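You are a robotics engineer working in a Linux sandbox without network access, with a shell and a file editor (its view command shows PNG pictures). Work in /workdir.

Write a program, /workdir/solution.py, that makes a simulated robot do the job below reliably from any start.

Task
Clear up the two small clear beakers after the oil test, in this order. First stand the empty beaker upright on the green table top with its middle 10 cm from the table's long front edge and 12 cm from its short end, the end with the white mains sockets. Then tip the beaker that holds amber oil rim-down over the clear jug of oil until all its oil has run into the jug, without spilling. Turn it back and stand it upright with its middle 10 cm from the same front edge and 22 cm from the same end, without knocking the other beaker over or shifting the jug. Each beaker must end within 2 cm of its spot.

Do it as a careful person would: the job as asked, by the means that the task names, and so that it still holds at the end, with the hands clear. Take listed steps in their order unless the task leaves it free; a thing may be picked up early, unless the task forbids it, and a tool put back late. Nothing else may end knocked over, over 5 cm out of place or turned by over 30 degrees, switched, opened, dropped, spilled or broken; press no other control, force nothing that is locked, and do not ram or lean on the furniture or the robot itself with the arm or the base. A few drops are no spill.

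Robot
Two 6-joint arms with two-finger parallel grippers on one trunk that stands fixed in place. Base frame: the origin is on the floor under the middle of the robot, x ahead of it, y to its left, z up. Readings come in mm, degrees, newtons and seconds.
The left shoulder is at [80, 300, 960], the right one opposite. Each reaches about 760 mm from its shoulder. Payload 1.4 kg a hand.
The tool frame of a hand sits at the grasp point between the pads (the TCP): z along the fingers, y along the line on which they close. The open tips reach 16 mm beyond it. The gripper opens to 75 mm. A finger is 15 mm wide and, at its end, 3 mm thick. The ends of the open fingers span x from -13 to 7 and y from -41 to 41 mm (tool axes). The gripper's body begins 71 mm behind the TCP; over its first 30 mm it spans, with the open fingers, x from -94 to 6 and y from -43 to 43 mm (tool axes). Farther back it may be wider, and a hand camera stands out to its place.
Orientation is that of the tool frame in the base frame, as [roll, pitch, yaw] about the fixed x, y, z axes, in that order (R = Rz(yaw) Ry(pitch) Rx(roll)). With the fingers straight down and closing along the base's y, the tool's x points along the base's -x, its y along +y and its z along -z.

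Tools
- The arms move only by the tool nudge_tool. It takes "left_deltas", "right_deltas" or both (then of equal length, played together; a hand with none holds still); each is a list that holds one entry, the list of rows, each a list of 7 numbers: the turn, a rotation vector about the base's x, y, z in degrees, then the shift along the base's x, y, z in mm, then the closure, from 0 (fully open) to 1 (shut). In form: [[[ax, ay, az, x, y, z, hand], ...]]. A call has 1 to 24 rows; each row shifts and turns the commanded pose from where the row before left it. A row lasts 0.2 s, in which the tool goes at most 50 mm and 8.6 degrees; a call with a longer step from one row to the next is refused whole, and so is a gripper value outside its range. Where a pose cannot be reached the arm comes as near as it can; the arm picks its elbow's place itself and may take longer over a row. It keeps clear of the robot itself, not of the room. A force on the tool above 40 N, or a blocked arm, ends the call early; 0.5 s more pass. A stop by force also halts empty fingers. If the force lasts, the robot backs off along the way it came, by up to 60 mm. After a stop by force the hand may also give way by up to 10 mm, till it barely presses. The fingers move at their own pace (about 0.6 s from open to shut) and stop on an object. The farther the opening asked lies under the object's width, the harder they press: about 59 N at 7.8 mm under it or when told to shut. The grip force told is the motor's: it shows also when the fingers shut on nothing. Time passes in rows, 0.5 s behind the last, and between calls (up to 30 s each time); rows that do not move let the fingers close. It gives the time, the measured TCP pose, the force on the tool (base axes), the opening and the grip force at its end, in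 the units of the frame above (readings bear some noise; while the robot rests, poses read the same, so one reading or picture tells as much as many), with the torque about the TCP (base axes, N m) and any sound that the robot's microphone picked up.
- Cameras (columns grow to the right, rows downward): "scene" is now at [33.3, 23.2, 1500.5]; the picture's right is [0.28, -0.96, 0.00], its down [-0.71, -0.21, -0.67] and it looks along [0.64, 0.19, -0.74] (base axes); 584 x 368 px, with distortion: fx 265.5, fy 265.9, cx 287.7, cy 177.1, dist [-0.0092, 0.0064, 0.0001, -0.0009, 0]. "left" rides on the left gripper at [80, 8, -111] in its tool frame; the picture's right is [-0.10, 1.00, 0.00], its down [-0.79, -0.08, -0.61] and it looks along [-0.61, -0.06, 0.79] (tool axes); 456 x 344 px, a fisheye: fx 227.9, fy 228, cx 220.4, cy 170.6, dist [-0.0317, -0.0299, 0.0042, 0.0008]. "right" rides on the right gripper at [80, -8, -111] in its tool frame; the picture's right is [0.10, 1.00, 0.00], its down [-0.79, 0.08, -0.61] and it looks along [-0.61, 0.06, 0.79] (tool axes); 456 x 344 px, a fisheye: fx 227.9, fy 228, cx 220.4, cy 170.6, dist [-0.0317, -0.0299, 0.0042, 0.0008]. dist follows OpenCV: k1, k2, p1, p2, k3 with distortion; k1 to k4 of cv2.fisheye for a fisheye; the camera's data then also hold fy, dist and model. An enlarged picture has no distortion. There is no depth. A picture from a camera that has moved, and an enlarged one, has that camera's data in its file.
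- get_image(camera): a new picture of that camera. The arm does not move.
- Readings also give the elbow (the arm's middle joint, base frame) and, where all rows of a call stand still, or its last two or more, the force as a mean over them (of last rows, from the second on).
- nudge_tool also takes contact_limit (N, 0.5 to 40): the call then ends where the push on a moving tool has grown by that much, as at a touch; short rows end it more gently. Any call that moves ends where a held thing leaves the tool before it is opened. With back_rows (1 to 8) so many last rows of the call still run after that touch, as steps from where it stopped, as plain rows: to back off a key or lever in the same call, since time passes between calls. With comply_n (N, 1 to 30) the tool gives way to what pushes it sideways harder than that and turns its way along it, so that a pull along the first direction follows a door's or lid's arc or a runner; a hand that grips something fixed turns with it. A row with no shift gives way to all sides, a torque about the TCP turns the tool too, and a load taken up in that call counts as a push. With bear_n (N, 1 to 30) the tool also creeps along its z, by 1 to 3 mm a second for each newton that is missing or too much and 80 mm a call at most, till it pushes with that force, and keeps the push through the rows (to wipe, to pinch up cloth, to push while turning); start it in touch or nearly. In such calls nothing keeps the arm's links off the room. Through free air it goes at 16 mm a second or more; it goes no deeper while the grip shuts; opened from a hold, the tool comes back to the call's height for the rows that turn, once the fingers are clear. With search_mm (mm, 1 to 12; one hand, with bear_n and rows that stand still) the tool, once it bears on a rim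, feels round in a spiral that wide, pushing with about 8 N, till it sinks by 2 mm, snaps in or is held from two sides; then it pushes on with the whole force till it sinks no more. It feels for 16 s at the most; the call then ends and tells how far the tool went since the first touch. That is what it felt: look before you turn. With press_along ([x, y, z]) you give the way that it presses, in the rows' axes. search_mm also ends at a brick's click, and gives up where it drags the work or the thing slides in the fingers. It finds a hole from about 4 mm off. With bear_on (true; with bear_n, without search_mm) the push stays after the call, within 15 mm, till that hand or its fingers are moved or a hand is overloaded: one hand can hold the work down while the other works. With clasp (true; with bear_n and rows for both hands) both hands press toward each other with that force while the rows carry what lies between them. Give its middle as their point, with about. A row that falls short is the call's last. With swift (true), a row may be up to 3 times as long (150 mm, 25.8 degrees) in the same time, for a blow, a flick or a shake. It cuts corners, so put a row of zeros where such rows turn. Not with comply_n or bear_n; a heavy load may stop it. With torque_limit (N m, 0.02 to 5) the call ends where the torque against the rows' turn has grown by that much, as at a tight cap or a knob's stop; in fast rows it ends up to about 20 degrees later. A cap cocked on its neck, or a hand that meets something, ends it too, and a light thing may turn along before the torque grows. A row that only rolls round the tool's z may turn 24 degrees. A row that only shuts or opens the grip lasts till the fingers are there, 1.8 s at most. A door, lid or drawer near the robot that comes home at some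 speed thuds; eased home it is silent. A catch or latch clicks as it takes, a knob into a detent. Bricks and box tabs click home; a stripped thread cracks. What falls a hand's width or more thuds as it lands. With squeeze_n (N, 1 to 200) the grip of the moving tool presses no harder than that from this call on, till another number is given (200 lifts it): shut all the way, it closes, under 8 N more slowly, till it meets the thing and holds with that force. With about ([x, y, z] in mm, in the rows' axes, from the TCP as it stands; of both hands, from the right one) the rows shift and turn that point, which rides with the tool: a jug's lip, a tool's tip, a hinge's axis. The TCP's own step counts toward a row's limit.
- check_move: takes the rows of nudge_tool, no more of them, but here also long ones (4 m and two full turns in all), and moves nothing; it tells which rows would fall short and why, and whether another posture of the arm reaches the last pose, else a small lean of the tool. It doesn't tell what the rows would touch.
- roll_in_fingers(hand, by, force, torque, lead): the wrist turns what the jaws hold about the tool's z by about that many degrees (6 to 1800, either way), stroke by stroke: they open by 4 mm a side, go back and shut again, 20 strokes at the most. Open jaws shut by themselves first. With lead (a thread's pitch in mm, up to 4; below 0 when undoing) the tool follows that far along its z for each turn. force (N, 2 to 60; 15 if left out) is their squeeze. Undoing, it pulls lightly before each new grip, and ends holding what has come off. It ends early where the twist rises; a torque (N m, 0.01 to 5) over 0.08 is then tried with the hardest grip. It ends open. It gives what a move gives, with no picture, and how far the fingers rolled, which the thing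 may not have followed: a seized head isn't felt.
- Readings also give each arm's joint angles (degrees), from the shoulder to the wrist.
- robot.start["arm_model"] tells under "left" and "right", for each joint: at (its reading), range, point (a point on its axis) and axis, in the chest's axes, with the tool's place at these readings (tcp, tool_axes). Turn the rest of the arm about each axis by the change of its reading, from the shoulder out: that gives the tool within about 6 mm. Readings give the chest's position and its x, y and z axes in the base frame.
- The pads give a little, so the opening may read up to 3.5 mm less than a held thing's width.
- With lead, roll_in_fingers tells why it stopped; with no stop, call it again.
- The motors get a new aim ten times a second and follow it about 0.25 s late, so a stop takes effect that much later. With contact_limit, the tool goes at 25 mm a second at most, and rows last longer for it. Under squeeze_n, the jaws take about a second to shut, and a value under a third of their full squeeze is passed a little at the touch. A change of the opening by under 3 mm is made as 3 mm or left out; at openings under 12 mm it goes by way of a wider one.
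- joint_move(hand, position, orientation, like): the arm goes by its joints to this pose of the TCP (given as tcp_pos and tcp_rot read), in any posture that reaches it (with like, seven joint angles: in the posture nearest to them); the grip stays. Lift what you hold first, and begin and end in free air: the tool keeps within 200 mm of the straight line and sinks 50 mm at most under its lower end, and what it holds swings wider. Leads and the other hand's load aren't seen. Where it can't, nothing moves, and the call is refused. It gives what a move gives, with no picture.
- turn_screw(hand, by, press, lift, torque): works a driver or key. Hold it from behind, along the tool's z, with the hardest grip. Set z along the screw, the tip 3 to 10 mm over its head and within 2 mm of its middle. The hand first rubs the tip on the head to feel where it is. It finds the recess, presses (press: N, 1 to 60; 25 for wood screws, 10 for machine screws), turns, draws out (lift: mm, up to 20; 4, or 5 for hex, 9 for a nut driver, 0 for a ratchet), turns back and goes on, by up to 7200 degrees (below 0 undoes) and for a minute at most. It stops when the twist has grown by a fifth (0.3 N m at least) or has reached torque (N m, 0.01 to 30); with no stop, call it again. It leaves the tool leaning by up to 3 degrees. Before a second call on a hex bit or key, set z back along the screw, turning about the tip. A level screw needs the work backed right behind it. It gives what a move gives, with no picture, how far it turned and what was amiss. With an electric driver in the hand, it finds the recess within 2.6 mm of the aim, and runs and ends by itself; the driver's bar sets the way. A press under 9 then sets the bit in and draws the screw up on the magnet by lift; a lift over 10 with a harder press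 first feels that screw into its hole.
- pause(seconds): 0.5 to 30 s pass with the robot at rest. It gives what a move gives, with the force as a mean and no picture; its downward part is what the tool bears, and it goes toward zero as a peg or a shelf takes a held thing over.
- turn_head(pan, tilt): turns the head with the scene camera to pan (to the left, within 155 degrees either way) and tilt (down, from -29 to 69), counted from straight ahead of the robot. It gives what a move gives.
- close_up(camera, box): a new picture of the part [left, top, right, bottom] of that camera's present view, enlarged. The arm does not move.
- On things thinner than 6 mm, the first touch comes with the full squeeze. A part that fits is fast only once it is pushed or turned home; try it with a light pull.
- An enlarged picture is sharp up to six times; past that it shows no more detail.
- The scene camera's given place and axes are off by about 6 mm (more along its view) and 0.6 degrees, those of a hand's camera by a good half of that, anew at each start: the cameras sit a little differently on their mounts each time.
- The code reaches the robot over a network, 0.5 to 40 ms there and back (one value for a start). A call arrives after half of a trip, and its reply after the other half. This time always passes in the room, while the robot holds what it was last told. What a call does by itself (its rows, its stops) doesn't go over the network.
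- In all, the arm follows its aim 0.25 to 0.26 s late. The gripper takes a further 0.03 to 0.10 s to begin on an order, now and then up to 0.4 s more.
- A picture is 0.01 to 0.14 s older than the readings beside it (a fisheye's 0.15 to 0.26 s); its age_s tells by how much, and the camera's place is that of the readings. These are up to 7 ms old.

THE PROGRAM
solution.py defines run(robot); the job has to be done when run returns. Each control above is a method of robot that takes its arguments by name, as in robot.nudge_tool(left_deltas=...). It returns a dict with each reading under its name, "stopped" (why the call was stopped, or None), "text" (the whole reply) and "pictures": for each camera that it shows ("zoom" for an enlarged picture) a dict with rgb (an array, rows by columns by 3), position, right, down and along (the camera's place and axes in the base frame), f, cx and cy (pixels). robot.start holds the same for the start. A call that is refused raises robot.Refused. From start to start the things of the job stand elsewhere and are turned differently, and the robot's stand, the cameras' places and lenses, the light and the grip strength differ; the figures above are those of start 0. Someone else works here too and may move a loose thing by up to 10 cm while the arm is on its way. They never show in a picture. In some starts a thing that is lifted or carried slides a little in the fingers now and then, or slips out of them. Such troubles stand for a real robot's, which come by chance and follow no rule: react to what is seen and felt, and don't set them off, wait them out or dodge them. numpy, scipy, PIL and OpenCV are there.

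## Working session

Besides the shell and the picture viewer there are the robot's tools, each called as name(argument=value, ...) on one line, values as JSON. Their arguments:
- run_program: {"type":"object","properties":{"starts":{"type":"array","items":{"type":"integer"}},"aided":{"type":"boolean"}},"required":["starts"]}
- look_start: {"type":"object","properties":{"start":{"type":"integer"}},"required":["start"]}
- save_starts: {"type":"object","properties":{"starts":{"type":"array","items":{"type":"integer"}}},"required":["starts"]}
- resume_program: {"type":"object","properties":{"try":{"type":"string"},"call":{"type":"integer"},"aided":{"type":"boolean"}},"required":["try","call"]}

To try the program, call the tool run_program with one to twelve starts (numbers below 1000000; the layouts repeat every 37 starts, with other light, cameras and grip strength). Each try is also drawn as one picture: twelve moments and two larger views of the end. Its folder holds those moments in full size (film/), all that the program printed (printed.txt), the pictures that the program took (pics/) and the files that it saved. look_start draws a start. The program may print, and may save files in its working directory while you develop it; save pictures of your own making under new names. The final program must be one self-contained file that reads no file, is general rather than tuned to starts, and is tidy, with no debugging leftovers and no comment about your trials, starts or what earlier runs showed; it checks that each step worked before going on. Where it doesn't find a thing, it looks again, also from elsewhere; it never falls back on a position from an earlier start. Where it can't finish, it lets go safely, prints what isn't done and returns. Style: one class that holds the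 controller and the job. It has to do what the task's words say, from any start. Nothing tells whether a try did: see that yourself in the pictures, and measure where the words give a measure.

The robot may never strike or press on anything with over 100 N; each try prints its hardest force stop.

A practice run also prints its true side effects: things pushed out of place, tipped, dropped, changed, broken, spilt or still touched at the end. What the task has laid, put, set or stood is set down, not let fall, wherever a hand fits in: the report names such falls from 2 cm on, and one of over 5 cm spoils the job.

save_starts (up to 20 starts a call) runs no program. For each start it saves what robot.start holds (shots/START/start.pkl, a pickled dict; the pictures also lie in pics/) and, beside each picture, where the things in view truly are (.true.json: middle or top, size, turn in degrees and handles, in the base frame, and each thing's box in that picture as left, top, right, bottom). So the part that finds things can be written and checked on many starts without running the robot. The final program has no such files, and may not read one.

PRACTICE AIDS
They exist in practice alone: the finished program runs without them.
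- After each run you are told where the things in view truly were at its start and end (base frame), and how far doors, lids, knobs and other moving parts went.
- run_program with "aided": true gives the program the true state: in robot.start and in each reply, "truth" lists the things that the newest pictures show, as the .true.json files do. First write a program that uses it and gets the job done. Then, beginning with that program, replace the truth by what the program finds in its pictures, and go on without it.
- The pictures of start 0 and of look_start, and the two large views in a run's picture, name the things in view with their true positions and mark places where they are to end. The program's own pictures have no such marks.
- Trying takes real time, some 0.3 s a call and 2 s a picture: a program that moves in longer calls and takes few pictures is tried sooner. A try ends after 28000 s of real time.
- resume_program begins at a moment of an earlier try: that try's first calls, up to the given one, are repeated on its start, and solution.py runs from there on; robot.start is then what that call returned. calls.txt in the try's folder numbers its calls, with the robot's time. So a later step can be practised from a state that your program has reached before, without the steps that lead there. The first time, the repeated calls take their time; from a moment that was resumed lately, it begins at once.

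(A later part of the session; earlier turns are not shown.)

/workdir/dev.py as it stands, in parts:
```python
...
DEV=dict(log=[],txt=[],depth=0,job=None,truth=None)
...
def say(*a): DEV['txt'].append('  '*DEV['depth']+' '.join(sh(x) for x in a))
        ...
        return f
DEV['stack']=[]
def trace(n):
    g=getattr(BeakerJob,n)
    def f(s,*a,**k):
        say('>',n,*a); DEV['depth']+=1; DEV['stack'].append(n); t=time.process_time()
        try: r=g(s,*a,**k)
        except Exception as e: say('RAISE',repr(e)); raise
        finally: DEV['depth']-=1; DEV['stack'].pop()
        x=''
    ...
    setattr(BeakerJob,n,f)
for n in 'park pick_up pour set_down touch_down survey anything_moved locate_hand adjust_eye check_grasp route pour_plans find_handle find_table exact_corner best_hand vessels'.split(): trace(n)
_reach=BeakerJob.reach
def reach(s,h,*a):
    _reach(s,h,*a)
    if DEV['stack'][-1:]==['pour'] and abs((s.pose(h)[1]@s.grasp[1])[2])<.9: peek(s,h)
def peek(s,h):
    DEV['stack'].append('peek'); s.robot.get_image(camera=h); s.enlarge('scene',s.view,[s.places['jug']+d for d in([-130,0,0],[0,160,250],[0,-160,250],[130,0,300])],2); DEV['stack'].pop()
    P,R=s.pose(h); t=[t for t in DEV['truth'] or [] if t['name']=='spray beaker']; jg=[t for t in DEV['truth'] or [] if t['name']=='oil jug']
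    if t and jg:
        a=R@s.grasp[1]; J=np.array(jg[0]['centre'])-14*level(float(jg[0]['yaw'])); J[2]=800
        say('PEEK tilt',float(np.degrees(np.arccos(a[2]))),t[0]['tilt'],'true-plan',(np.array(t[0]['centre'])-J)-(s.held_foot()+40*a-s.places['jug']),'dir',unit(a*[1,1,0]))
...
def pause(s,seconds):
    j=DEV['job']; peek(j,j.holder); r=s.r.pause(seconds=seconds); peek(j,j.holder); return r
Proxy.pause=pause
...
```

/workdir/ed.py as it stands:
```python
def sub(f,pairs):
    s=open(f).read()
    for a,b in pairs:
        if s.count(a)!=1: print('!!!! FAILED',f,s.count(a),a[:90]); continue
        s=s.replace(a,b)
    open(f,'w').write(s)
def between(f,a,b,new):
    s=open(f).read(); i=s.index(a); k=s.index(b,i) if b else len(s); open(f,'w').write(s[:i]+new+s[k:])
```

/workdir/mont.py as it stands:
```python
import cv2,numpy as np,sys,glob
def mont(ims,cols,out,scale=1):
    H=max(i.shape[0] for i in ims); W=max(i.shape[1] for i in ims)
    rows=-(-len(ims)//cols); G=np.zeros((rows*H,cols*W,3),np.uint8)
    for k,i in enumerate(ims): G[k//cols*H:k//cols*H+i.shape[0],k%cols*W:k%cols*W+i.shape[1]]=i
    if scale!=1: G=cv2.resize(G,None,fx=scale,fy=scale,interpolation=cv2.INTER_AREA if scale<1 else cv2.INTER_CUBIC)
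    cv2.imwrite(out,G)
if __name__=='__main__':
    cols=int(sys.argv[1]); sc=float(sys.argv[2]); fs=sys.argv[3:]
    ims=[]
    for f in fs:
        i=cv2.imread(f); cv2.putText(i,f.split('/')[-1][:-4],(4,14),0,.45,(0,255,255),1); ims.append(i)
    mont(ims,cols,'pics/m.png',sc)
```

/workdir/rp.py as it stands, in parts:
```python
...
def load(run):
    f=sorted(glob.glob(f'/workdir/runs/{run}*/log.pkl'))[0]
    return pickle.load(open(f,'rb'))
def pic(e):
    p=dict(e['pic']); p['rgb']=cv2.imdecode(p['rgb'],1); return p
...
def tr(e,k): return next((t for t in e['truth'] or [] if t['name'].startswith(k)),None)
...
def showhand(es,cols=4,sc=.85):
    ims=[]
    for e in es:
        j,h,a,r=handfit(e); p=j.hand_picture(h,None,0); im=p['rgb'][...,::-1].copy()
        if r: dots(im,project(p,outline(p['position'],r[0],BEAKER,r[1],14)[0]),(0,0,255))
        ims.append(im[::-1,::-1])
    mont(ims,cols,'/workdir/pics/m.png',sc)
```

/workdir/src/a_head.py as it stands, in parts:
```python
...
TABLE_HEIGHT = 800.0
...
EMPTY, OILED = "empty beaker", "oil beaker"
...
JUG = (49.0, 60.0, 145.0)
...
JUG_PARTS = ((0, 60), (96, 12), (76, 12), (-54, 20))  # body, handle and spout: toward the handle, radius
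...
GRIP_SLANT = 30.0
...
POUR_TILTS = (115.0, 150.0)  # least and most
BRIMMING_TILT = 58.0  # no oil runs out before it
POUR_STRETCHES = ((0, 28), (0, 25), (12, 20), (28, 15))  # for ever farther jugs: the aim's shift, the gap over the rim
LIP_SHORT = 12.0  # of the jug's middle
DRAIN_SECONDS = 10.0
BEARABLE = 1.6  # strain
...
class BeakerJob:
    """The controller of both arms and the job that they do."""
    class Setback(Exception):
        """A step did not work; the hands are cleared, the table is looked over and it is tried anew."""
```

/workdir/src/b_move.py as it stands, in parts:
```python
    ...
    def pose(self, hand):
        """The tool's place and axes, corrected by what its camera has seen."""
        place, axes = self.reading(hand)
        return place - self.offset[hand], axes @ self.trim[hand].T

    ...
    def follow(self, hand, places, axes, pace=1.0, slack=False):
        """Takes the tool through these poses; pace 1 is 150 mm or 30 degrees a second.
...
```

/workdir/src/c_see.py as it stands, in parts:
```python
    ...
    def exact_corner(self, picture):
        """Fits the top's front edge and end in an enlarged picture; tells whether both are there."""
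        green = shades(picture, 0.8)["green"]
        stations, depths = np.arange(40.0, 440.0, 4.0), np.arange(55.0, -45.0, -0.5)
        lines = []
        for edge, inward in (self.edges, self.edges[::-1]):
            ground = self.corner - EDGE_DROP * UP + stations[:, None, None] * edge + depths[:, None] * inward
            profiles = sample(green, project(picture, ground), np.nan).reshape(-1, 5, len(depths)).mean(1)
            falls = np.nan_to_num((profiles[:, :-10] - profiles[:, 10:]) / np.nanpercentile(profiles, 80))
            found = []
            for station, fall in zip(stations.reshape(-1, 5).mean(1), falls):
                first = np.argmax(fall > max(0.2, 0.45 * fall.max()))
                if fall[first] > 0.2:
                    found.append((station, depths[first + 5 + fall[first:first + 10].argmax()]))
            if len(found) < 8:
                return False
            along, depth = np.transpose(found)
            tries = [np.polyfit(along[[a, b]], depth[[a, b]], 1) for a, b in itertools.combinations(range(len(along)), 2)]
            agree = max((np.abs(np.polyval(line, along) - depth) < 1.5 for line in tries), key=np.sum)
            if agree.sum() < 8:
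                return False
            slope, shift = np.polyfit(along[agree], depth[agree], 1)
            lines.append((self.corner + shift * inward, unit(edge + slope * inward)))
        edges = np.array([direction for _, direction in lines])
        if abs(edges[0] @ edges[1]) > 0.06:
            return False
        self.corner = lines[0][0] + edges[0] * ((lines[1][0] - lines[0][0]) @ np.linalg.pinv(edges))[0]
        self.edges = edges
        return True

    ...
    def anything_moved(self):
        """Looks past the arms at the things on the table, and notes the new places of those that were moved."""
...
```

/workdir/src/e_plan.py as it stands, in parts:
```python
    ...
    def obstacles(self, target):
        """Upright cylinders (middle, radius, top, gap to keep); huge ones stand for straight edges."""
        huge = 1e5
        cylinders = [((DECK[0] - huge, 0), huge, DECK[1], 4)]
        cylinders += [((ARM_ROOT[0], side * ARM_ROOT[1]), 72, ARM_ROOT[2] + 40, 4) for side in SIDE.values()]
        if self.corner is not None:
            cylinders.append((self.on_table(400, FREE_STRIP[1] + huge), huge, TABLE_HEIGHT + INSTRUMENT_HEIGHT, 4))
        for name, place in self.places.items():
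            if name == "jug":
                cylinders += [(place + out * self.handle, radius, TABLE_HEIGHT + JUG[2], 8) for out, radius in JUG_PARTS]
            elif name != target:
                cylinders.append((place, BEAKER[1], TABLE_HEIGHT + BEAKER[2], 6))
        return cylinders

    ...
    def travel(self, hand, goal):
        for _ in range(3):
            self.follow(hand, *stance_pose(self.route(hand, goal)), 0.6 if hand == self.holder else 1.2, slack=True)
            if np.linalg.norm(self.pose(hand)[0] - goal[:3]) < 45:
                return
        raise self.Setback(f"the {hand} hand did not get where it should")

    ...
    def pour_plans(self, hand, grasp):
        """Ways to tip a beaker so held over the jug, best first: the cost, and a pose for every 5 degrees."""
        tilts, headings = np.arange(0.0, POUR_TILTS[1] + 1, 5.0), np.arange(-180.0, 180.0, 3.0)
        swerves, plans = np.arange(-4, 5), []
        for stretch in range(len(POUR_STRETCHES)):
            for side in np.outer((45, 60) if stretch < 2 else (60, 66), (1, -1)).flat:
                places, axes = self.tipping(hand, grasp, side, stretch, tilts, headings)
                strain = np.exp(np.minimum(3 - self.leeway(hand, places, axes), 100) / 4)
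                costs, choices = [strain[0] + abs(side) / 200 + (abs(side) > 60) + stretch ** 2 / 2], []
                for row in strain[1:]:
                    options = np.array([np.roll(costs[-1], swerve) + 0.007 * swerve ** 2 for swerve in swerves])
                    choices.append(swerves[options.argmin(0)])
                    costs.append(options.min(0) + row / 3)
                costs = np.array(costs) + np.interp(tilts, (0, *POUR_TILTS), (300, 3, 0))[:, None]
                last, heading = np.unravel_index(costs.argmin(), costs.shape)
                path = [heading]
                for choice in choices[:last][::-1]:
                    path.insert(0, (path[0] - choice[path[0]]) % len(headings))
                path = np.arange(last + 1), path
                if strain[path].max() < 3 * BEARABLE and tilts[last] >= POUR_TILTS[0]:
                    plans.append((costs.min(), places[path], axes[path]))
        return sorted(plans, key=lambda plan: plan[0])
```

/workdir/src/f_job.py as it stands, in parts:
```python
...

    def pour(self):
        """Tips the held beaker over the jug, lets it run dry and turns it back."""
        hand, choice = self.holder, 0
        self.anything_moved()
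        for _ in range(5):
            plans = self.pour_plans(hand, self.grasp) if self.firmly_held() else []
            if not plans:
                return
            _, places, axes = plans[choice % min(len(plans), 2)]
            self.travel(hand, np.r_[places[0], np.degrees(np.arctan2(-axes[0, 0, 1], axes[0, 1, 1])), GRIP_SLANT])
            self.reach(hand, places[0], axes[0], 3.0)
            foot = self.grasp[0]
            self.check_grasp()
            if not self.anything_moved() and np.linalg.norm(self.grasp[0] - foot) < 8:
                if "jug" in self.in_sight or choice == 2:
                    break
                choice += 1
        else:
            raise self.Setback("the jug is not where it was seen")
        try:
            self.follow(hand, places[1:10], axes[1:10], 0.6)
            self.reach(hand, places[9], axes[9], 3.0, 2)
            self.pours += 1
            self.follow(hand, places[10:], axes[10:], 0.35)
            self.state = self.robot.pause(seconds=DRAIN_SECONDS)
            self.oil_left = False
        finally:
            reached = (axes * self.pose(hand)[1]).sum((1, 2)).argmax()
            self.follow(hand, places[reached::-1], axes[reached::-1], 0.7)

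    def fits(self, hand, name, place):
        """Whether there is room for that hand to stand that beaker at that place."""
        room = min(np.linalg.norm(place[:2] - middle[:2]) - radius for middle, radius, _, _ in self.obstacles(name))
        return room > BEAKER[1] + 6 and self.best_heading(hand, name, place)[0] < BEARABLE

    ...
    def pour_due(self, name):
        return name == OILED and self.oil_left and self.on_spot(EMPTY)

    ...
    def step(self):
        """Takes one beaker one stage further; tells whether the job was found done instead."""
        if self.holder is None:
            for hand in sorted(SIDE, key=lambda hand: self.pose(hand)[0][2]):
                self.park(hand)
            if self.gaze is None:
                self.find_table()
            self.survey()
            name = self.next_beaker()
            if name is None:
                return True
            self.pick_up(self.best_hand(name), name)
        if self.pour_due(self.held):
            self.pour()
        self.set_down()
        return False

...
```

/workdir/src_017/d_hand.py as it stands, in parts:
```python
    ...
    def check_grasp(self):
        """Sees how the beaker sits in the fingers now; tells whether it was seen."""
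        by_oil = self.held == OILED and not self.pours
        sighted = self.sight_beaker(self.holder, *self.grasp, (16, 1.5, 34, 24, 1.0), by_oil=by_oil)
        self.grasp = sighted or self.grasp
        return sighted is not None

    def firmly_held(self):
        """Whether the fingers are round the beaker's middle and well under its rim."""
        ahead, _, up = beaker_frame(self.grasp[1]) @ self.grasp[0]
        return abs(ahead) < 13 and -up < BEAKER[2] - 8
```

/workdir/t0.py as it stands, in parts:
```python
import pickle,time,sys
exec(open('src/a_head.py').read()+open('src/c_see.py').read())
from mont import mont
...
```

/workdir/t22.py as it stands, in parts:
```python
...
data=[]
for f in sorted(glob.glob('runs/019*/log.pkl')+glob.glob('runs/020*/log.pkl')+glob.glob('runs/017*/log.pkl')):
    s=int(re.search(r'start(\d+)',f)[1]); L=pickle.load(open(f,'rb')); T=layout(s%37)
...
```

```bash
cd /workdir; for d in runs/01[1-9]* runs/020*; do [ -f $d/dev.txt ] && n=$(grep -o 'O\[[^]]*\]' $d/dev.txt | uniq | wc -l) && [ $n -gt 1 ] && echo $d $(grep -o 'O\[[^]]*\]' $d/dev.txt | uniq | head -4); done; cat t18.py | head -30; python3 t18.py 019 020 2>&1 | tail -30; awk 'length>120{print FILENAME": "FNR": "length}' src/*.py
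```

```text
runs/011_start44 O[504.0, 210.0] O[503.0, 214.0]
runs/011_start62 O[459.0, 83.0] O[527.0, 133.0]
runs/013_start40 O[680.0, 142.0] O[680.0, 139.0] O[703.0, 167.0]
runs/014_start62 O[459.0, 83.0] O[513.0, 167.0]
from rp import *
for f in sorted(glob.glob('runs/01[134]*/log.pkl')):
    L=pickle.load(open(f,'rb')); out=f[5:-8]+': '; prev=None
    for e in L:
        m=e['me']; h=m['holder']
        if not h: 
            if prev: out+='| '
            prev=None; continue
        t=tr(e,'grad' if m['held']==EMPTY else 'spray')
        if not t or t['tilt']>25: continue
        s=e['state']; d=s[h+'_tcp_pos'][2]-m['offset'][h][2]-t['centre'][2]+40
        k=f"{d:.0f}/{t['tilt']:.0f}"
        if prev is None: out+=f"{m['held'][0]} {s[h+'_opening']} {s[h+'_grip_force']}N "
        if prev is None or abs(d-prev[0])>4 or abs(t['tilt']-prev[1])>4: out+=k+' '
        prev=(d,t['tilt'])
    print(out)
011_start37: 
011_start44: e 68.5 27.6N 46/1 | o 69.0 27.9N 48/1 56/4 52/4 | 
011_start45: e 68.3 25.9N 47/0 | o 68.3 27.5N 47/0 41/13 | o 68.9 25.8N 48/0 | 
011_start50: e 69.0 27.2N 49/0 45/3 | e 68.0 26.3N 47/0 42/3 | o 68.7 28.1N 46/1 41/1 46/1 | 
011_start56: e 67.7 28.9N 46/0 43/8 | o 68.5 26.7N 47/0 | 
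011_start62: e 68.2 28.5N 46/0 | o 68.9 28.6N 48/1 43/4 | 
011_start67: e 69.2 27.1N 45/0 | o 67.8 28.0N 46/0 48/4 | 
011_start71: e 68.6 25.9N 47/1 | o 67.5 27.0N 43/0 46/5 | o 69.3 31.3N 46/0 38/2 | 
013_start37: e 68.8 29.2N 54/0 | o 68.4 28.2N 57/1 | o 69.5 25.9N 54/1 | 
013_start40: e 68.6 28.8N 55/0 | o 69.7 25.4N 52/0 87/2 77/0 78/9 75/3 | 
013_start44: e 69.2 28.0N 54/1 | o 70.0 26.2N 54/1 59/4 | 
013_start50: e 69.7 28.3N 57/0 | o 69.7 30.1N 51/0 | 
013_start62: e 69.1 27.6N 54/0 | o 67.1 26.9N 64/0 60/4 | e 69.8 26.8N 61/0 | 
013_start69: e 69.2 29.3N 57/1 | o 69.5 27.1N 55/1 | 
014_start40: e 68.8 28.6N 57/1 | o 69.8 27.0N 53/0 49/3 43/5 | 
014_start62: e 69.1 28.9N 61/1 | o 69.8 30.1N 81/0 87/4 76/3 | o 69.3 29.2N 54/1 63/6 | o 68.9 28.6N 54/1 | 
014_start78: e 68.6 29.3N 53/1 | o 69.5 29.5N 82/0 | o 68.8 29.5N 53/0 49/5 46/11 46/3 | 
014_start83: e 69.6 31.4N 54/1 | o 68.9 25.7N 54/1 41/8 48/9 | 
014_start84: e 68.8 26.3N 56/0 45/7 | o 69.7 31.0N 55/1 58/8 56/3 | 
014_start85: e 69.9 26.2N 55/1 | o 68.9 28.1N 54/0 44/8 51/8 | 
014_start88: e 69.8 26.9N 56/1 | o 69.8 30.1N 55/1 | o 69.4 25.6N 55/1 | 
014_start90: e 68.5 28.8N 57/0 61/0 | o 69.9 29.2N 53/1 | 
014_start91: e 69.2 30.2N 66/10 62/15 61/8 | o 68.9 28.7N 65/3 59/5 61/14 | 
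014_start94: e 69.5 26.0N 53/0 47/2 | o 69.2 30.3N 74/19 113/0 | o 68.6 27.3N 53/1 | 
src/c_see.py: 71: 122
src/e_plan.py: 44: 121
```

```bash
cd /workdir; python3 - <<'E'
from ed import *
sub('src/c_see.py',[("""            tries = [np.polyfit(along[[a, b]], depth[[a, b]], 1) for a, b in itertools.combinations(range(len(along)), 2)]
""","""            tries = [np.polyfit(*np.transpose(pair), 1) for pair in itertools.combinations(found, 2)]
""")])
sub('src/e_plan.py',[("""                cylinders += [(place + out * self.handle, radius, TABLE_HEIGHT + JUG[2], 8) for out, radius in JUG_PARTS]
""","""                top = TABLE_HEIGHT + JUG[2]
                cylinders += [(place + out * self.handle, radius, top, 8) for out, radius in JUG_PARTS]
""")])
between('src/f_job.py','    def pour(self):','    def fits(','''    def line_up(self):
        """Brings the held beaker to the jug and gives the poses that tip it, or None if it must be gripped anew."""
        hand, choice = self.holder, 0
        self.anything_moved()
        for _ in range(5):
            plans = self.pour_plans(hand, self.grasp) if self.firmly_held() else []
            if not plans:
                return None
            _, places, axes = plans[choice % min(len(plans), 2)]
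            self.travel(hand, np.r_[places[0], np.degrees(np.arctan2(-axes[0, 0, 1], axes[0, 1, 1])), GRIP_SLANT])
            self.reach(hand, places[0], axes[0], 3.0)
            foot = self.grasp[0]
            self.check_grasp()
            if not self.anything_moved() and np.linalg.norm(self.grasp[0] - foot) < 8:
                if "jug" in self.in_sight or choice == 2:
                    return places, axes
                choice += 1
        raise self.Setback("the jug is not where it was seen")

    def pour(self, places, axes):
        """Tips the held beaker over the jug, with a last look before the oil runs, drains it and turns it back."""
        hand, dry = self.holder, int(LAST_LOOK_TILT / TILT_STEP)
        try:
            self.follow(hand, places[1:dry + 1], axes[1:dry + 1], 0.6)
            self.reach(hand, places[dry], axes[dry], 3.0, 2)
            if self.anything_moved():
                raise self.Setback("something on the table has been moved")
            self.pours += 1
            self.follow(hand, places[dry + 1:], axes[dry + 1:], 0.35)
            self.state = self.robot.pause(seconds=DRAIN_SECONDS)
            self.oil_left = False
        finally:
            reached = (axes * self.pose(hand)[1]).sum((1, 2)).argmax()
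            self.follow(hand, places[reached::-1], axes[reached::-1], 0.7)

''')
sub('src/f_job.py',[("""        if self.pour_due(self.held):
            self.pour()
""","""        poses = self.line_up() if self.pour_due(self.held) else None
        if poses:
            self.pour(*poses)
""")])
sub('src/a_head.py',[("BRIMMING_TILT = 58.0  # no oil runs out before it\n","BRIMMING_TILT = 58.0  # no oil runs out before it\nLAST_LOOK_TILT = 45.0\nTILT_STEP = 5.0\n")])
sub('src/e_plan.py',[("POUR_TILTS[1] + 1, 5.0)","POUR_TILTS[1] + 1, TILT_STEP)"),("and a pose for every 5 degrees.","and a pose for every step of tilt.")])
sub('dev.py',[("'park pick_up pour set_down","'park pick_up line_up set_down"),("DEV['stack']=[]\n","""DEV['stack']=[]
_pour=BeakerJob.pour
def pour(s,*a):
    say('> pour'); DEV['stack'].append('pour')
    try: _pour(s,*a)
    finally: DEV['stack'].pop()
BeakerJob.pour=pour
"""),("if DEV['stack'][-1:]==['pour'] and abs((s.pose(h)[1]@s.grasp[1])[2])<.9: peek(s,h)","pass"),("peek(j,j.holder); r=s.r.pause(seconds=seconds); peek(j,j.holder); return r","r=s.r.pause(seconds=seconds); peek(j,j.holder); return r")])
E
./mk.sh; ./f.sh 014_start62 | grep -n -e 'O\[513' -e '> p' | head -8 | cut -c1-100;  ./f.sh 011_start62 | grep -n -e 'O\[527' -e '> p' | head -8 | cut -c1-100
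```

```text
1081 solution.py
1:> park right
4:> park left
19:> pick_up right empty beaker
25:> park right
28:> park left
38:> pick_up right empty beaker
89:> park right
93:> park left
1:> park right
4:> park left
17:> pick_up right empty beaker
65:> park right
70:> park left
77:> plan_pour left ([36.9,0,25.8],[-0.82,0,-0.57])
79:> plan_pour right ([36.9,0,25.8],[-0.82,0,-0.57])
82:> pick_up left oil beaker
```

```bash
cd /workdir; python3 - <<'E'
from rp import *
ims=[]
for f in sorted(glob.glob('runs/020*/log.pkl')+glob.glob('runs/019*/log.pkl')):
    L=pickle.load(open(f,'rb'))
    e=next((e for e in L if e['ctx'][-2:]==['pick_up','check_grasp'] and e['me']['held']==OILED),None)
    if e is None: continue
    im=cv2.resize(pic(e)['rgb'][::-1,::-1,::-1].copy(),(200,170)); cv2.putText(im,f[14:17],(3,14),0,.5,(0,255,255),1); ims.append(im)
print(tr(e,'spray'))
mont(ims,7,'pics/m.png',1)
E
```

```text
{'name': 'spray beaker', 'centre': [479.0, 103.0, 861.0], 'size': [72.0, 70.0, 80.0], 'yaw': 11.0, 'tilt': 1, 'foot_top_z': [820.0, 902.0]}
```

View /workdir/pics/m.png

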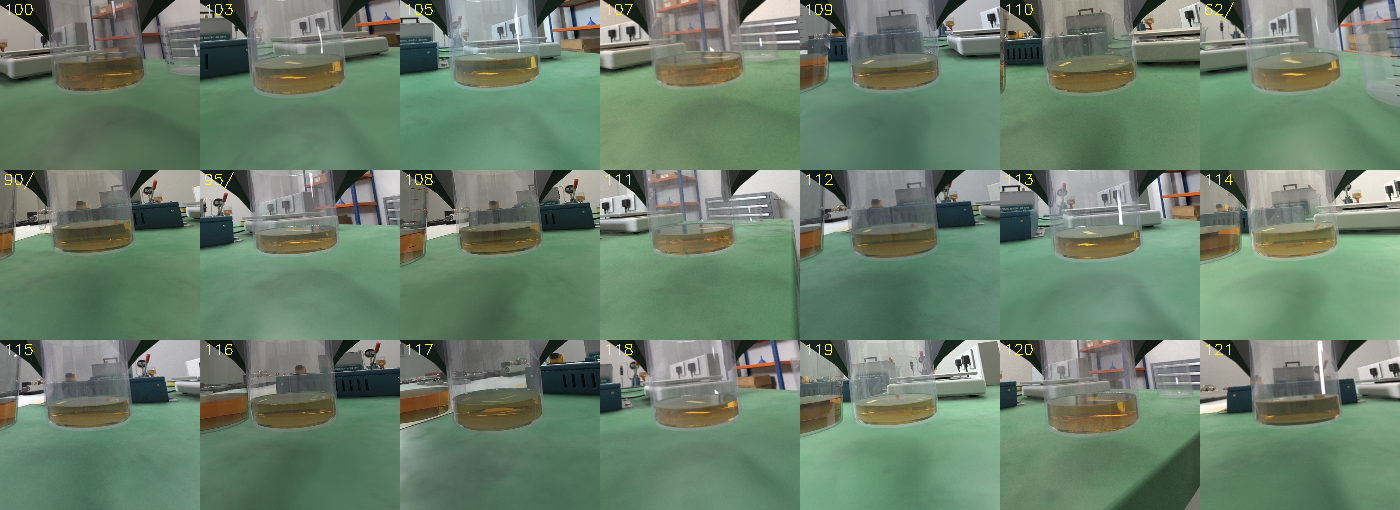

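```bash
cd /workdir; python3 - <<'E'
from rp import *
ims=[]
for f in sorted(glob.glob('runs/020*/log.pkl')+glob.glob('runs/019*/log.pkl')):
    L=pickle.load(open(f,'rb'))
    e=next((e for e in L[::-1] if e['ctx'][-2:]==['set_down','check_grasp'] and e['me']['held']==OILED),None)
    if e is None: continue
    im=cv2.resize(pic(e)['rgb'][::-1,::-1,::-1].copy(),(200,170)); cv2.putText(im,f[14:17],(3,14),0,.5,(0,255,255),1); ims.append(im)
mont(ims,7,'pics/m.png',1)
E
```

```text
(no output)
```

View /workdir/pics/m.png

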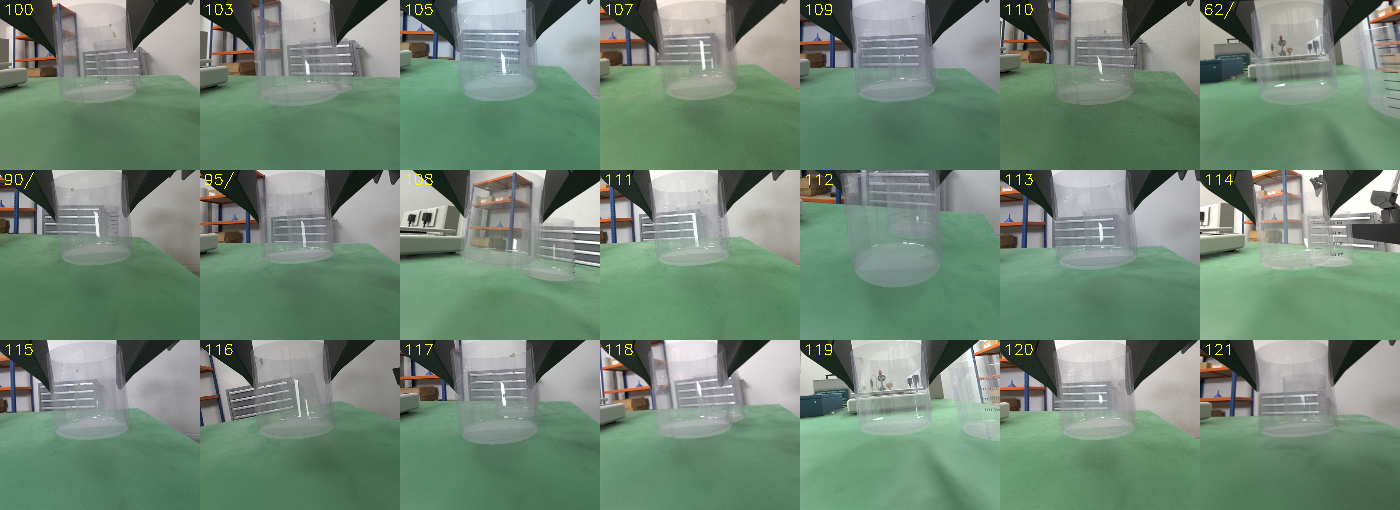

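run_program(starts=[122,123,124,125,126,127,128,129,130,131,132,133], aided=true)

```text
start 122: the program ran to its end; ended at 172 s after 116 calls; force stops 0; side effects: none; picture: runs/021_start122/film.png
truly, at the start (base frame, mm): graduated beaker middle [492.0, -123.0, 840.0], turned -124.0 degrees; green table top top [500.0, -50.0, 800.0], turned -90.0 degrees; spray beaker middle [463.0, 77.0, 840.0], turned 77.0 degrees; oil jug middle [507.0, 250.0, 872.0], turned -43.0 degrees; tare key middle [688.0, -246.0, 842.0], slid to -0.0 (shut 0.0, open 2.0); parts scale middle [772.0, -200.0, 829.0], turned -90.0 degrees
truly, at the end (base frame, mm): graduated beaker middle [475.0, -296.0, 840.0], turned -150.0 degrees; green table top top [500.0, -50.0, 800.0], turned -90.0 degrees; spray beaker middle [479.0, -205.0, 840.0], turned -11.0 degrees; oil jug middle [507.0, 250.0, 872.0], turned -43.0 degrees
truly, parts that move: tare key slides from 0 (shut) to 2 (open) mm: -0 at the start, -0 to -0 on the way, -0 at the end; power key slides from 0 (shut) to 2 (open) mm: -0 at the start, -0 to -0 on the way, -0 at the end; test key slides from 0 (shut) to 2 (open) mm: -0 at the start, -0 to -0 on the way, -0 at the end; ohm key slides from 0 (shut) to 2 (open) mm: -0 at the start, -0 to -0 on the way, -0 at the end; socket latch button slides from 0 (shut) to 4 (open) mm: -0 at the start, -0 to -0 on the way, -0 at the end
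Done: the oil is poured and both beakers stand on their spots.

start 123: the program ran to its end; ended at 170 s after 114 calls; force stops 0; side effects: none; picture: runs/021_start123/film.png
truly, at the start (base frame, mm): graduated beaker middle [525.0, 29.0, 840.0], turned -27.0 degrees; green table top top [500.0, 50.0, 800.0], turned -90.0 degrees; spray beaker middle [486.0, 193.0, 840.0], turned 81.0 degrees; oil jug middle [530.0, 311.0, 872.0], turned 2.0 degrees; tare key middle [688.0, -146.0, 842.0], slid to -0.0 (shut 0.0, open 2.0); parts scale middle [772.0, -100.0, 829.0], turned -90.0 degrees; socket latch button middle [750.0, 285.0, 883.0], slid to -0.0 (shut 0.0, open 4.0)
truly, at the end (base frame, mm): graduated beaker middle [480.0, -197.0, 840.0], turned -50.0 degrees; green table top top [500.0, 50.0, 800.0], turned -90.0 degrees; spray beaker middle [481.0, -102.0, 840.0], turned -42.0 degrees; oil jug middle [530.0, 311.0, 872.0], turned 2.0 degrees
truly, parts that move: tare key slides from 0 (shut) to 2 (open) mm: -0 at the start, -0 to -0 on the way, -0 at the end; socket latch button slides from 0 (shut) to 4 (open) mm: -0 at the start, -0 to -0 on the way, -0 at the end; power key slides from 0 (shut) to 2 (open) mm: -0 at the start, -0 to -0 on the way, -0 at the end; test key slides from 0 (shut) to 2 (open) mm: -0 at the start, -0 to -0 on the way, -0 at the end; ohm key slides from 0 (shut) to 2 (open) mm: -0 at the start, -0 to -0 on the way, -0 at the end
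Done: the oil is poured and both beakers stand on their spots.

start 124: the program ran to its end; ended at 166 s after 114 calls; force stops 0; side effects: none; picture: runs/021_start124/film.png
truly, at the start (base frame, mm): graduated beaker middle [539.0, -281.0, 840.0], turned -180.0 degrees; green table top top [500.0, 0.0, 800.0], turned -90.0 degrees; spray beaker middle [477.0, -128.0, 840.0], turned 93.0 degrees; oil jug middle [519.0, 59.0, 872.0], turned -123.0 degrees; socket latch button middle [750.0, 235.0, 883.0], slid to -0.0 (shut 0.0, open 4.0); test key middle [758.0, 111.0, 863.0], slid to -0.0 (shut 0.0, open 2.0); power key middle [758.0, 56.0, 863.0], slid to -0.0 (shut 0.0, open 2.0)
truly, at the end (base frame, mm): graduated beaker middle [484.0, -248.0, 840.0], turned -153.0 degrees; green table top top [500.0, 0.0, 800.0], turned -90.0 degrees; spray beaker middle [484.0, -154.0, 840.0], turned 54.0 degrees; oil jug middle [519.0, 59.0, 872.0], turned -123.0 degrees
truly, parts that move: socket latch button slides from 0 (shut) to 4 (open) mm: -0 at the start, -0 to -0 on the way, -0 at the end; test key slides from 0 (shut) to 2 (open) mm: -0 at the start, -0 to -0 on the way, -0 at the end; power key slides from 0 (shut) to 2 (open) mm: -0 at the start, -0 to -0 on the way, -0 at the end; tare key slides from 0 (shut) to 2 (open) mm: -0 at the start, -0 to -0 on the way, -0 at the end; ohm key slides from 0 (shut) to 2 (open) mm: -0 at the start, -0 to -0 on the way, -0 at the end
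Done: the oil is poured and both beakers stand on their spots.

start 125: the program ran to its end; ended at 187 s after 125 calls; force stops 0; side effects: none; picture: runs/021_start125/film.png
truly, at the start (base frame, mm): graduated beaker middle [548.0, 17.0, 840.0], turned -81.0 degrees; green table top top [500.0, 0.0, 800.0], turned -90.0 degrees; spray beaker middle [473.0, 127.0, 840.0], turned -81.0 degrees; oil jug middle [482.0, 306.0, 872.0], turned 176.0 degrees; tare key middle [688.0, -196.0, 842.0], slid to -0.0 (shut 0.0, open 2.0); parts scale middle [772.0, -150.0, 829.0], turned -90.0 degrees; socket latch button middle [750.0, 235.0, 883.0], slid to -0.0 (shut 0.0, open 4.0)
truly, at the end (base frame, mm): graduated beaker middle [480.0, -253.0, 840.0], turned -101.0 degrees; green table top top [500.0, 0.0, 800.0], turned -90.0 degrees; spray beaker middle [473.0, -156.0, 840.0], turned -165.0 degrees; oil jug middle [482.0, 306.0, 872.0], turned 176.0 degrees
truly, parts that move: tare key slides from 0 (shut) to 2 (open) mm: -0 at the start, -0 to -0 on the way, -0 at the end; socket latch button slides from 0 (shut) to 4 (open) mm: -0 at the start, -0 to -0 on the way, -0 at the end; power key slides from 0 (shut) to 2 (open) mm: -0 at the start, -0 to -0 on the way, -0 at the end; test key slides from 0 (shut) to 2 (open) mm: -0 at the start, -0 to -0 on the way, -0 at the end; ohm key slides from 0 (shut) to 2 (open) mm: -0 at the start, -0 to -0 on the way, -0 at the end
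Setback: the hand's camera does not show the empty beaker where it should be.
Done: the oil is poured and both beakers stand on their spots.

start 126: the program ran to its end; ended at 167 s after 108 calls; force stops 0; side effects: none; picture: runs/021_start126/film.png
truly, at the start (base frame, mm): graduated beaker middle [639.0, -171.0, 840.0], turned 178.0 degrees; green table top top [600.0, 50.0, 800.0], turned -90.0 degrees; spray beaker middle [554.0, -54.0, 840.0], turned -116.0 degrees; oil jug middle [606.0, 190.0, 872.0], turned -66.0 degrees; tare key middle [788.0, -146.0, 842.0], slid to -0.0 (shut 0.0, open 2.0)
truly, at the end (base frame, mm): graduated beaker middle [586.0, -201.0, 840.0], turned 155.0 degrees; green table top top [600.0, 50.0, 800.0], turned -90.0 degrees; spray beaker middle [574.0, -100.0, 840.0], turned -166.0 degrees; oil jug middle [606.0, 190.0, 872.0], turned -66.0 degrees
truly, parts that move: tare key slides from 0 (shut) to 2 (open) mm: -0 at the start, -0 to -0 on the way, -0 at the end; power key slides from 0 (shut) to 2 (open) mm: -0 at the start, -0 to -0 on the way, -0 at the end; test key slides from 0 (shut) to 2 (open) mm: -0 at the start, -0 to -0 on the way, -0 at the end; ohm key slides from 0 (shut) to 2 (open) mm: -0 at the start, -0 to -0 on the way, -0 at the end; socket latch button slides from 0 (shut) to 4 (open) mm: -0 at the start, -0 to -0 on the way, -0 at the end
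Done: the oil is poured and both beakers stand on their spots.

start 127: the program ran to its end; ended at 173 s after 113 calls; force stops 0; side effects: none; picture: runs/021_start127/film.png
truly, at the start (base frame, mm): graduated beaker middle [527.0, 93.0, 840.0], turned -70.0 degrees; green table top top [500.0, 50.0, 800.0], turned -90.0 degrees; spray beaker middle [470.0, 208.0, 840.0], turned -90.0 degrees; oil jug middle [520.0, 365.0, 872.0], turned -45.0 degrees; tare key middle [688.0, -146.0, 842.0], slid to -0.0 (shut 0.0, open 2.0); parts scale middle [772.0, -100.0, 829.0], turned -90.0 degrees; socket latch button middle [750.0, 285.0, 883.0], slid to -0.0 (shut 0.0, open 4.0)
truly, at the end (base frame, mm): graduated beaker middle [483.0, -196.0, 840.0], turned -118.0 degrees; green table top top [500.0, 50.0, 800.0], turned -90.0 degrees; spray beaker middle [474.0, -89.0, 840.0], turned 180.0 degrees; oil jug middle [520.0, 365.0, 872.0], turned -45.0 degrees
truly, parts that move: tare key slides from 0 (shut) to 2 (open) mm: -0 at the start, -0 to -0 on the way, -0 at the end; socket latch button slides from 0 (shut) to 4 (open) mm: -0 at the start, -0 to -0 on the way, -0 at the end; power key slides from 0 (shut) to 2 (open) mm: -0 at the start, -0 to -0 on the way, -0 at the end; test key slides from 0 (shut) to 2 (open) mm: -0 at the start, -0 to -0 on the way, -0 at the end; ohm key slides from 0 (shut) to 2 (open) mm: -0 at the start, -0 to -0 on the way, -0 at the end
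Done: the oil is poured and both beakers stand on their spots.

start 128: the program ran to its end; ended at 167 s after 112 calls; force stops 0; side effects: none; picture: runs/021_start128/film.png
truly, at the start (base frame, mm): graduated beaker middle [557.0, -125.0, 840.0], turned -10.0 degrees; green table top top [500.0, 50.0, 800.0], turned -90.0 degrees; spray beaker middle [457.0, -53.0, 840.0], turned -90.0 degrees; oil jug middle [502.0, 160.0, 872.0], turned -84.0 degrees; tare key middle [688.0, -146.0, 842.0], slid to -0.0 (shut 0.0, open 2.0); parts scale middle [772.0, -100.0, 829.0], turned -90.0 degrees; socket latch button middle [750.0, 285.0, 883.0], slid to -0.0 (shut 0.0, open 4.0)
truly, at the end (base frame, mm): graduated beaker middle [477.0, -203.0, 840.0], turned -54.0 degrees; green table top top [500.0, 50.0, 800.0], turned -90.0 degrees; spray beaker middle [481.0, -102.0, 840.0], turned -122.0 degrees; oil jug middle [502.0, 160.0, 872.0], turned -84.0 degrees
truly, parts that move: tare key slides from 0 (shut) to 2 (open) mm: -0 at the start, -0 to -0 on the way, -0 at the end; socket latch button slides from 0 (shut) to 4 (open) mm: -0 at the start, -0 to -0 on the way, -0 at the end; power key slides from 0 (shut) to 2 (open) mm: -0 at the start, -0 to -0 on the way, -0 at the end; test key slides from 0 (shut) to 2 (open) mm: -0 at the start, -0 to -0 on the way, -0 at the end; ohm key slides from 0 (shut) to 2 (open) mm: -0 at the start, -0 to -0 on the way, -0 at the end
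Done: the oil is poured and both beakers stand on their spots.

start 129: the program ran to its end; ended at 171 s after 113 calls; force stops 0; side effects: none; picture: runs/021_start129/film.png
truly, at the start (base frame, mm): graduated beaker middle [492.0, 93.0, 840.0], turned -107.0 degrees; green table top top [450.0, 100.0, 800.0], turned -90.0 degrees; spray beaker middle [445.0, 267.0, 840.0], turned -53.0 degrees; oil jug middle [460.0, 439.0, 872.0], turned -90.0 degrees; tare key middle [638.0, -96.0, 842.0], slid to -0.0 (shut 0.0, open 2.0); socket latch button middle [700.0, 335.0, 883.0], slid to -0.0 (shut 0.0, open 4.0); test key middle [708.0, 211.0, 863.0], slid to -0.0 (shut 0.0, open 2.0); parts scale middle [722.0, -50.0, 829.0], turned -90.0 degrees; power key middle [708.0, 156.0, 863.0], slid to -0.0 (shut 0.0, open 2.0)
truly, at the end (base frame, mm): graduated beaker middle [432.0, -148.0, 840.0], turned -152.0 degrees; green table top top [450.0, 100.0, 800.0], turned -90.0 degrees; spray beaker middle [431.0, -52.0, 840.0], turned -156.0 degrees; oil jug middle [460.0, 439.0, 872.0], turned -90.0 degrees
truly, parts that move: tare key slides from 0 (shut) to 2 (open) mm: -0 at the start, -0 to -0 on the way, -0 at the end; socket latch button slides from 0 (shut) to 4 (open) mm: -0 at the start, -0 to -0 on the way, -0 at the end; test key slides from 0 (shut) to 2 (open) mm: -0 at the start, -0 to -0 on the way, -0 at the end; power key slides from 0 (shut) to 2 (open) mm: -0 at the start, -0 to -0 on the way, -0 at the end; ohm key slides from 0 (shut) to 2 (open) mm: -0 at the start, -0 to -0 on the way, -0 at the end
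Done: the oil is poured and both beakers stand on their spots.

start 130: the program ran to its end; ended at 161 s after 109 calls; force stops 0; side effects: none; picture: runs/021_start130/film.png
truly, at the start (base frame, mm): graduated beaker middle [496.0, -265.0, 840.0], turned -81.0 degrees; green table top top [500.0, 50.0, 800.0], turned -90.0 degrees; spray beaker middle [459.0, -102.0, 840.0], turned -14.0 degrees; oil jug middle [524.0, 72.0, 872.0], turned 21.0 degrees; socket latch button middle [750.0, 285.0, 883.0], slid to -0.0 (shut 0.0, open 4.0); test key middle [758.0, 161.0, 863.0], slid to -0.0 (shut 0.0, open 2.0)
truly, at the end (base frame, mm): graduated beaker middle [484.0, -196.0, 840.0], turned -44.0 degrees; spray beaker middle [486.0, -96.0, 840.0], turned 18.0 degrees; oil jug middle [524.0, 72.0, 872.0], turned 21.0 degrees
truly, parts that move: socket latch button slides from 0 (shut) to 4 (open) mm: -0 at the start, -0 to -0 on the way, -0 at the end; test key slides from 0 (shut) to 2 (open) mm: -0 at the start, -0 to -0 on the way, -0 at the end; tare key slides from 0 (shut) to 2 (open) mm: -0 at the start, -0 to -0 on the way, -0 at the end; power key slides from 0 (shut) to 2 (open) mm: -0 at the start, -0 to -0 on the way, -0 at the end; ohm key slides from 0 (shut) to 2 (open) mm: -0 at the start, -0 to -0 on the way, -0 at the end
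Done: the oil is poured and both beakers stand on their spots.

start 131: the program ran to its end; ended at 167 s after 108 calls; force stops 0; side effects: none; picture: runs/021_start131/film.png
truly, at the start (base frame, mm): graduated beaker middle [480.0, -194.0, 840.0], turned -138.0 degrees; green table top top [450.0, 0.0, 800.0], turned -90.0 degrees; spray beaker middle [396.0, -88.0, 840.0], turned 103.0 degrees; oil jug middle [440.0, 147.0, 872.0], turned -69.0 degrees; tare key middle [638.0, -196.0, 842.0], slid to -0.0 (shut 0.0, open 2.0); socket latch button middle [700.0, 235.0, 883.0], slid to -0.0 (shut 0.0, open 4.0); test key middle [708.0, 111.0, 863.0], slid to -0.0 (shut 0.0, open 2.0); parts scale middle [722.0, -150.0, 829.0], turned -90.0 degrees; power key middle [708.0, 56.0, 863.0], slid to -0.0 (shut 0.0, open 2.0); ohm key middle [757.0, 82.0, 863.0], slid to -0.0 (shut 0.0, open 2.0)
truly, at the end (base frame, mm): graduated beaker middle [437.0, -250.0, 840.0], turned 167.0 degrees; green table top top [450.0, 0.0, 800.0], turned -90.0 degrees; spray beaker middle [434.0, -153.0, 840.0], turned 85.0 degrees; oil jug middle [440.0, 147.0, 872.0], turned -69.0 degrees
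truly, parts that move: tare key slides from 0 (shut) to 2 (open) mm: -0 at the start, -0 to -0 on the way, -0 at the end; socket latch button slides from 0 (shut) to 4 (open) mm: -0 at the start, -0 to -0 on the way, -0 at the end; test key slides from 0 (shut) to 2 (open) mm: -0 at the start, -0 to -0 on the way, -0 at the end; power key slides from 0 (shut) to 2 (open) mm: -0 at the start, -0 to -0 on the way, -0 at the end; ohm key slides from 0 (shut) to 2 (open) mm: -0 at the start, -0 to -0 on the way, -0 at the end
Done: the oil is poured and both beakers stand on their spots.

start 132: the program ran to its end; ended at 185 s after 122 calls; force stops 0; side effects: none; picture: runs/021_start132/film.png
truly, at the start (base frame, mm): graduated beaker middle [455.0, -99.0, 840.0], turned 67.0 degrees; green table top top [450.0, 50.0, 800.0], turned -90.0 degrees; spray beaker middle [432.0, 61.0, 840.0], turned 91.0 degrees; oil jug middle [457.0, 263.0, 872.0], turned 40.0 degrees; tare key middle [638.0, -146.0, 842.0], slid to -0.0 (shut 0.0, open 2.0); socket latch button middle [700.0, 285.0, 883.0], slid to -0.0 (shut 0.0, open 4.0); parts scale middle [722.0, -100.0, 829.0], turned -90.0 degrees; test key middle [708.0, 161.0, 863.0], slid to -0.0 (shut 0.0, open 2.0); power key middle [708.0, 106.0, 863.0], slid to -0.0 (shut 0.0, open 2.0)
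truly, at the end (base frame, mm): graduated beaker middle [427.0, -194.0, 840.0], turned 70.0 degrees; green table top top [450.0, 50.0, 800.0], turned -90.0 degrees; spray beaker middle [433.0, -103.0, 840.0], turned -4.0 degrees; oil jug middle [457.0, 263.0, 872.0], turned 40.0 degrees
truly, parts that move: tare key slides from 0 (shut) to 2 (open) mm: -0 at the start, -0 to -0 on the way, -0 at the end; socket latch button slides from 0 (shut) to 4 (open) mm: -0 at the start, -0 to -0 on the way, -0 at the end; test key slides from 0 (shut) to 2 (open) mm: -0 at the start, -0 to -0 on the way, -0 at the end; power key slides from 0 (shut) to 2 (open) mm: -0 at the start, -0 to -0 on the way, -0 at the end; ohm key slides from 0 (shut) to 2 (open) mm: -0 at the start, -0 to -0 on the way, -0 at the end
Setback: the hand's camera does not show the empty beaker where it should be.
Done: the oil is poured and both beakers stand on their spots.

start 133: the program ran to its end; ended at 223 s after 152 calls; force stops 0; side effects: none; picture: runs/021_start133/film.png
truly, at the start (base frame, mm): graduated beaker middle [532.0, 80.0, 840.0], turned 125.0 degrees; green table top top [500.0, 50.0, 800.0], turned -90.0 degrees; spray beaker middle [453.0, 241.0, 840.0], turned 46.0 degrees; oil jug middle [510.0, 399.0, 872.0], turned -90.0 degrees; tare key middle [688.0, -146.0, 842.0], slid to -0.0 (shut 0.0, open 2.0); parts scale middle [772.0, -100.0, 829.0], turned -90.0 degrees; socket latch button middle [750.0, 285.0, 883.0], slid to -0.0 (shut 0.0, open 4.0)
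truly, at the end (base frame, mm): graduated beaker middle [485.0, -204.0, 840.0], turned 11.0 degrees; green table top top [500.0, 50.0, 800.0], turned -90.0 degrees; spray beaker middle [479.0, -107.0, 840.0], turned -43.0 degrees; oil jug middle [510.0, 399.0, 872.0], turned -90.0 degrees
truly, parts that move: tare key slides from 0 (shut) to 2 (open) mm: -0 at the start, -0 to -0 on the way, -0 at the end; socket latch button slides from 0 (shut) to 4 (open) mm: -0 at the start, -0 to -0 on the way, -0 at the end; power key slides from 0 (shut) to 2 (open) mm: -0 at the start, -0 to -0 on the way, -0 at the end; test key slides from 0 (shut) to 2 (open) mm: -0 at the start, -0 to -0 on the way, -0 at the end; ohm key slides from 0 (shut) to 2 (open) mm: -0 at the start, -0 to -0 on the way, -0 at the end
Setback: the hand's camera does not show the empty beaker where it should be.
Setback: the hand's camera does not show the empty beaker where it should be.
Done: the oil is poured and both beakers stand on their spots.
```

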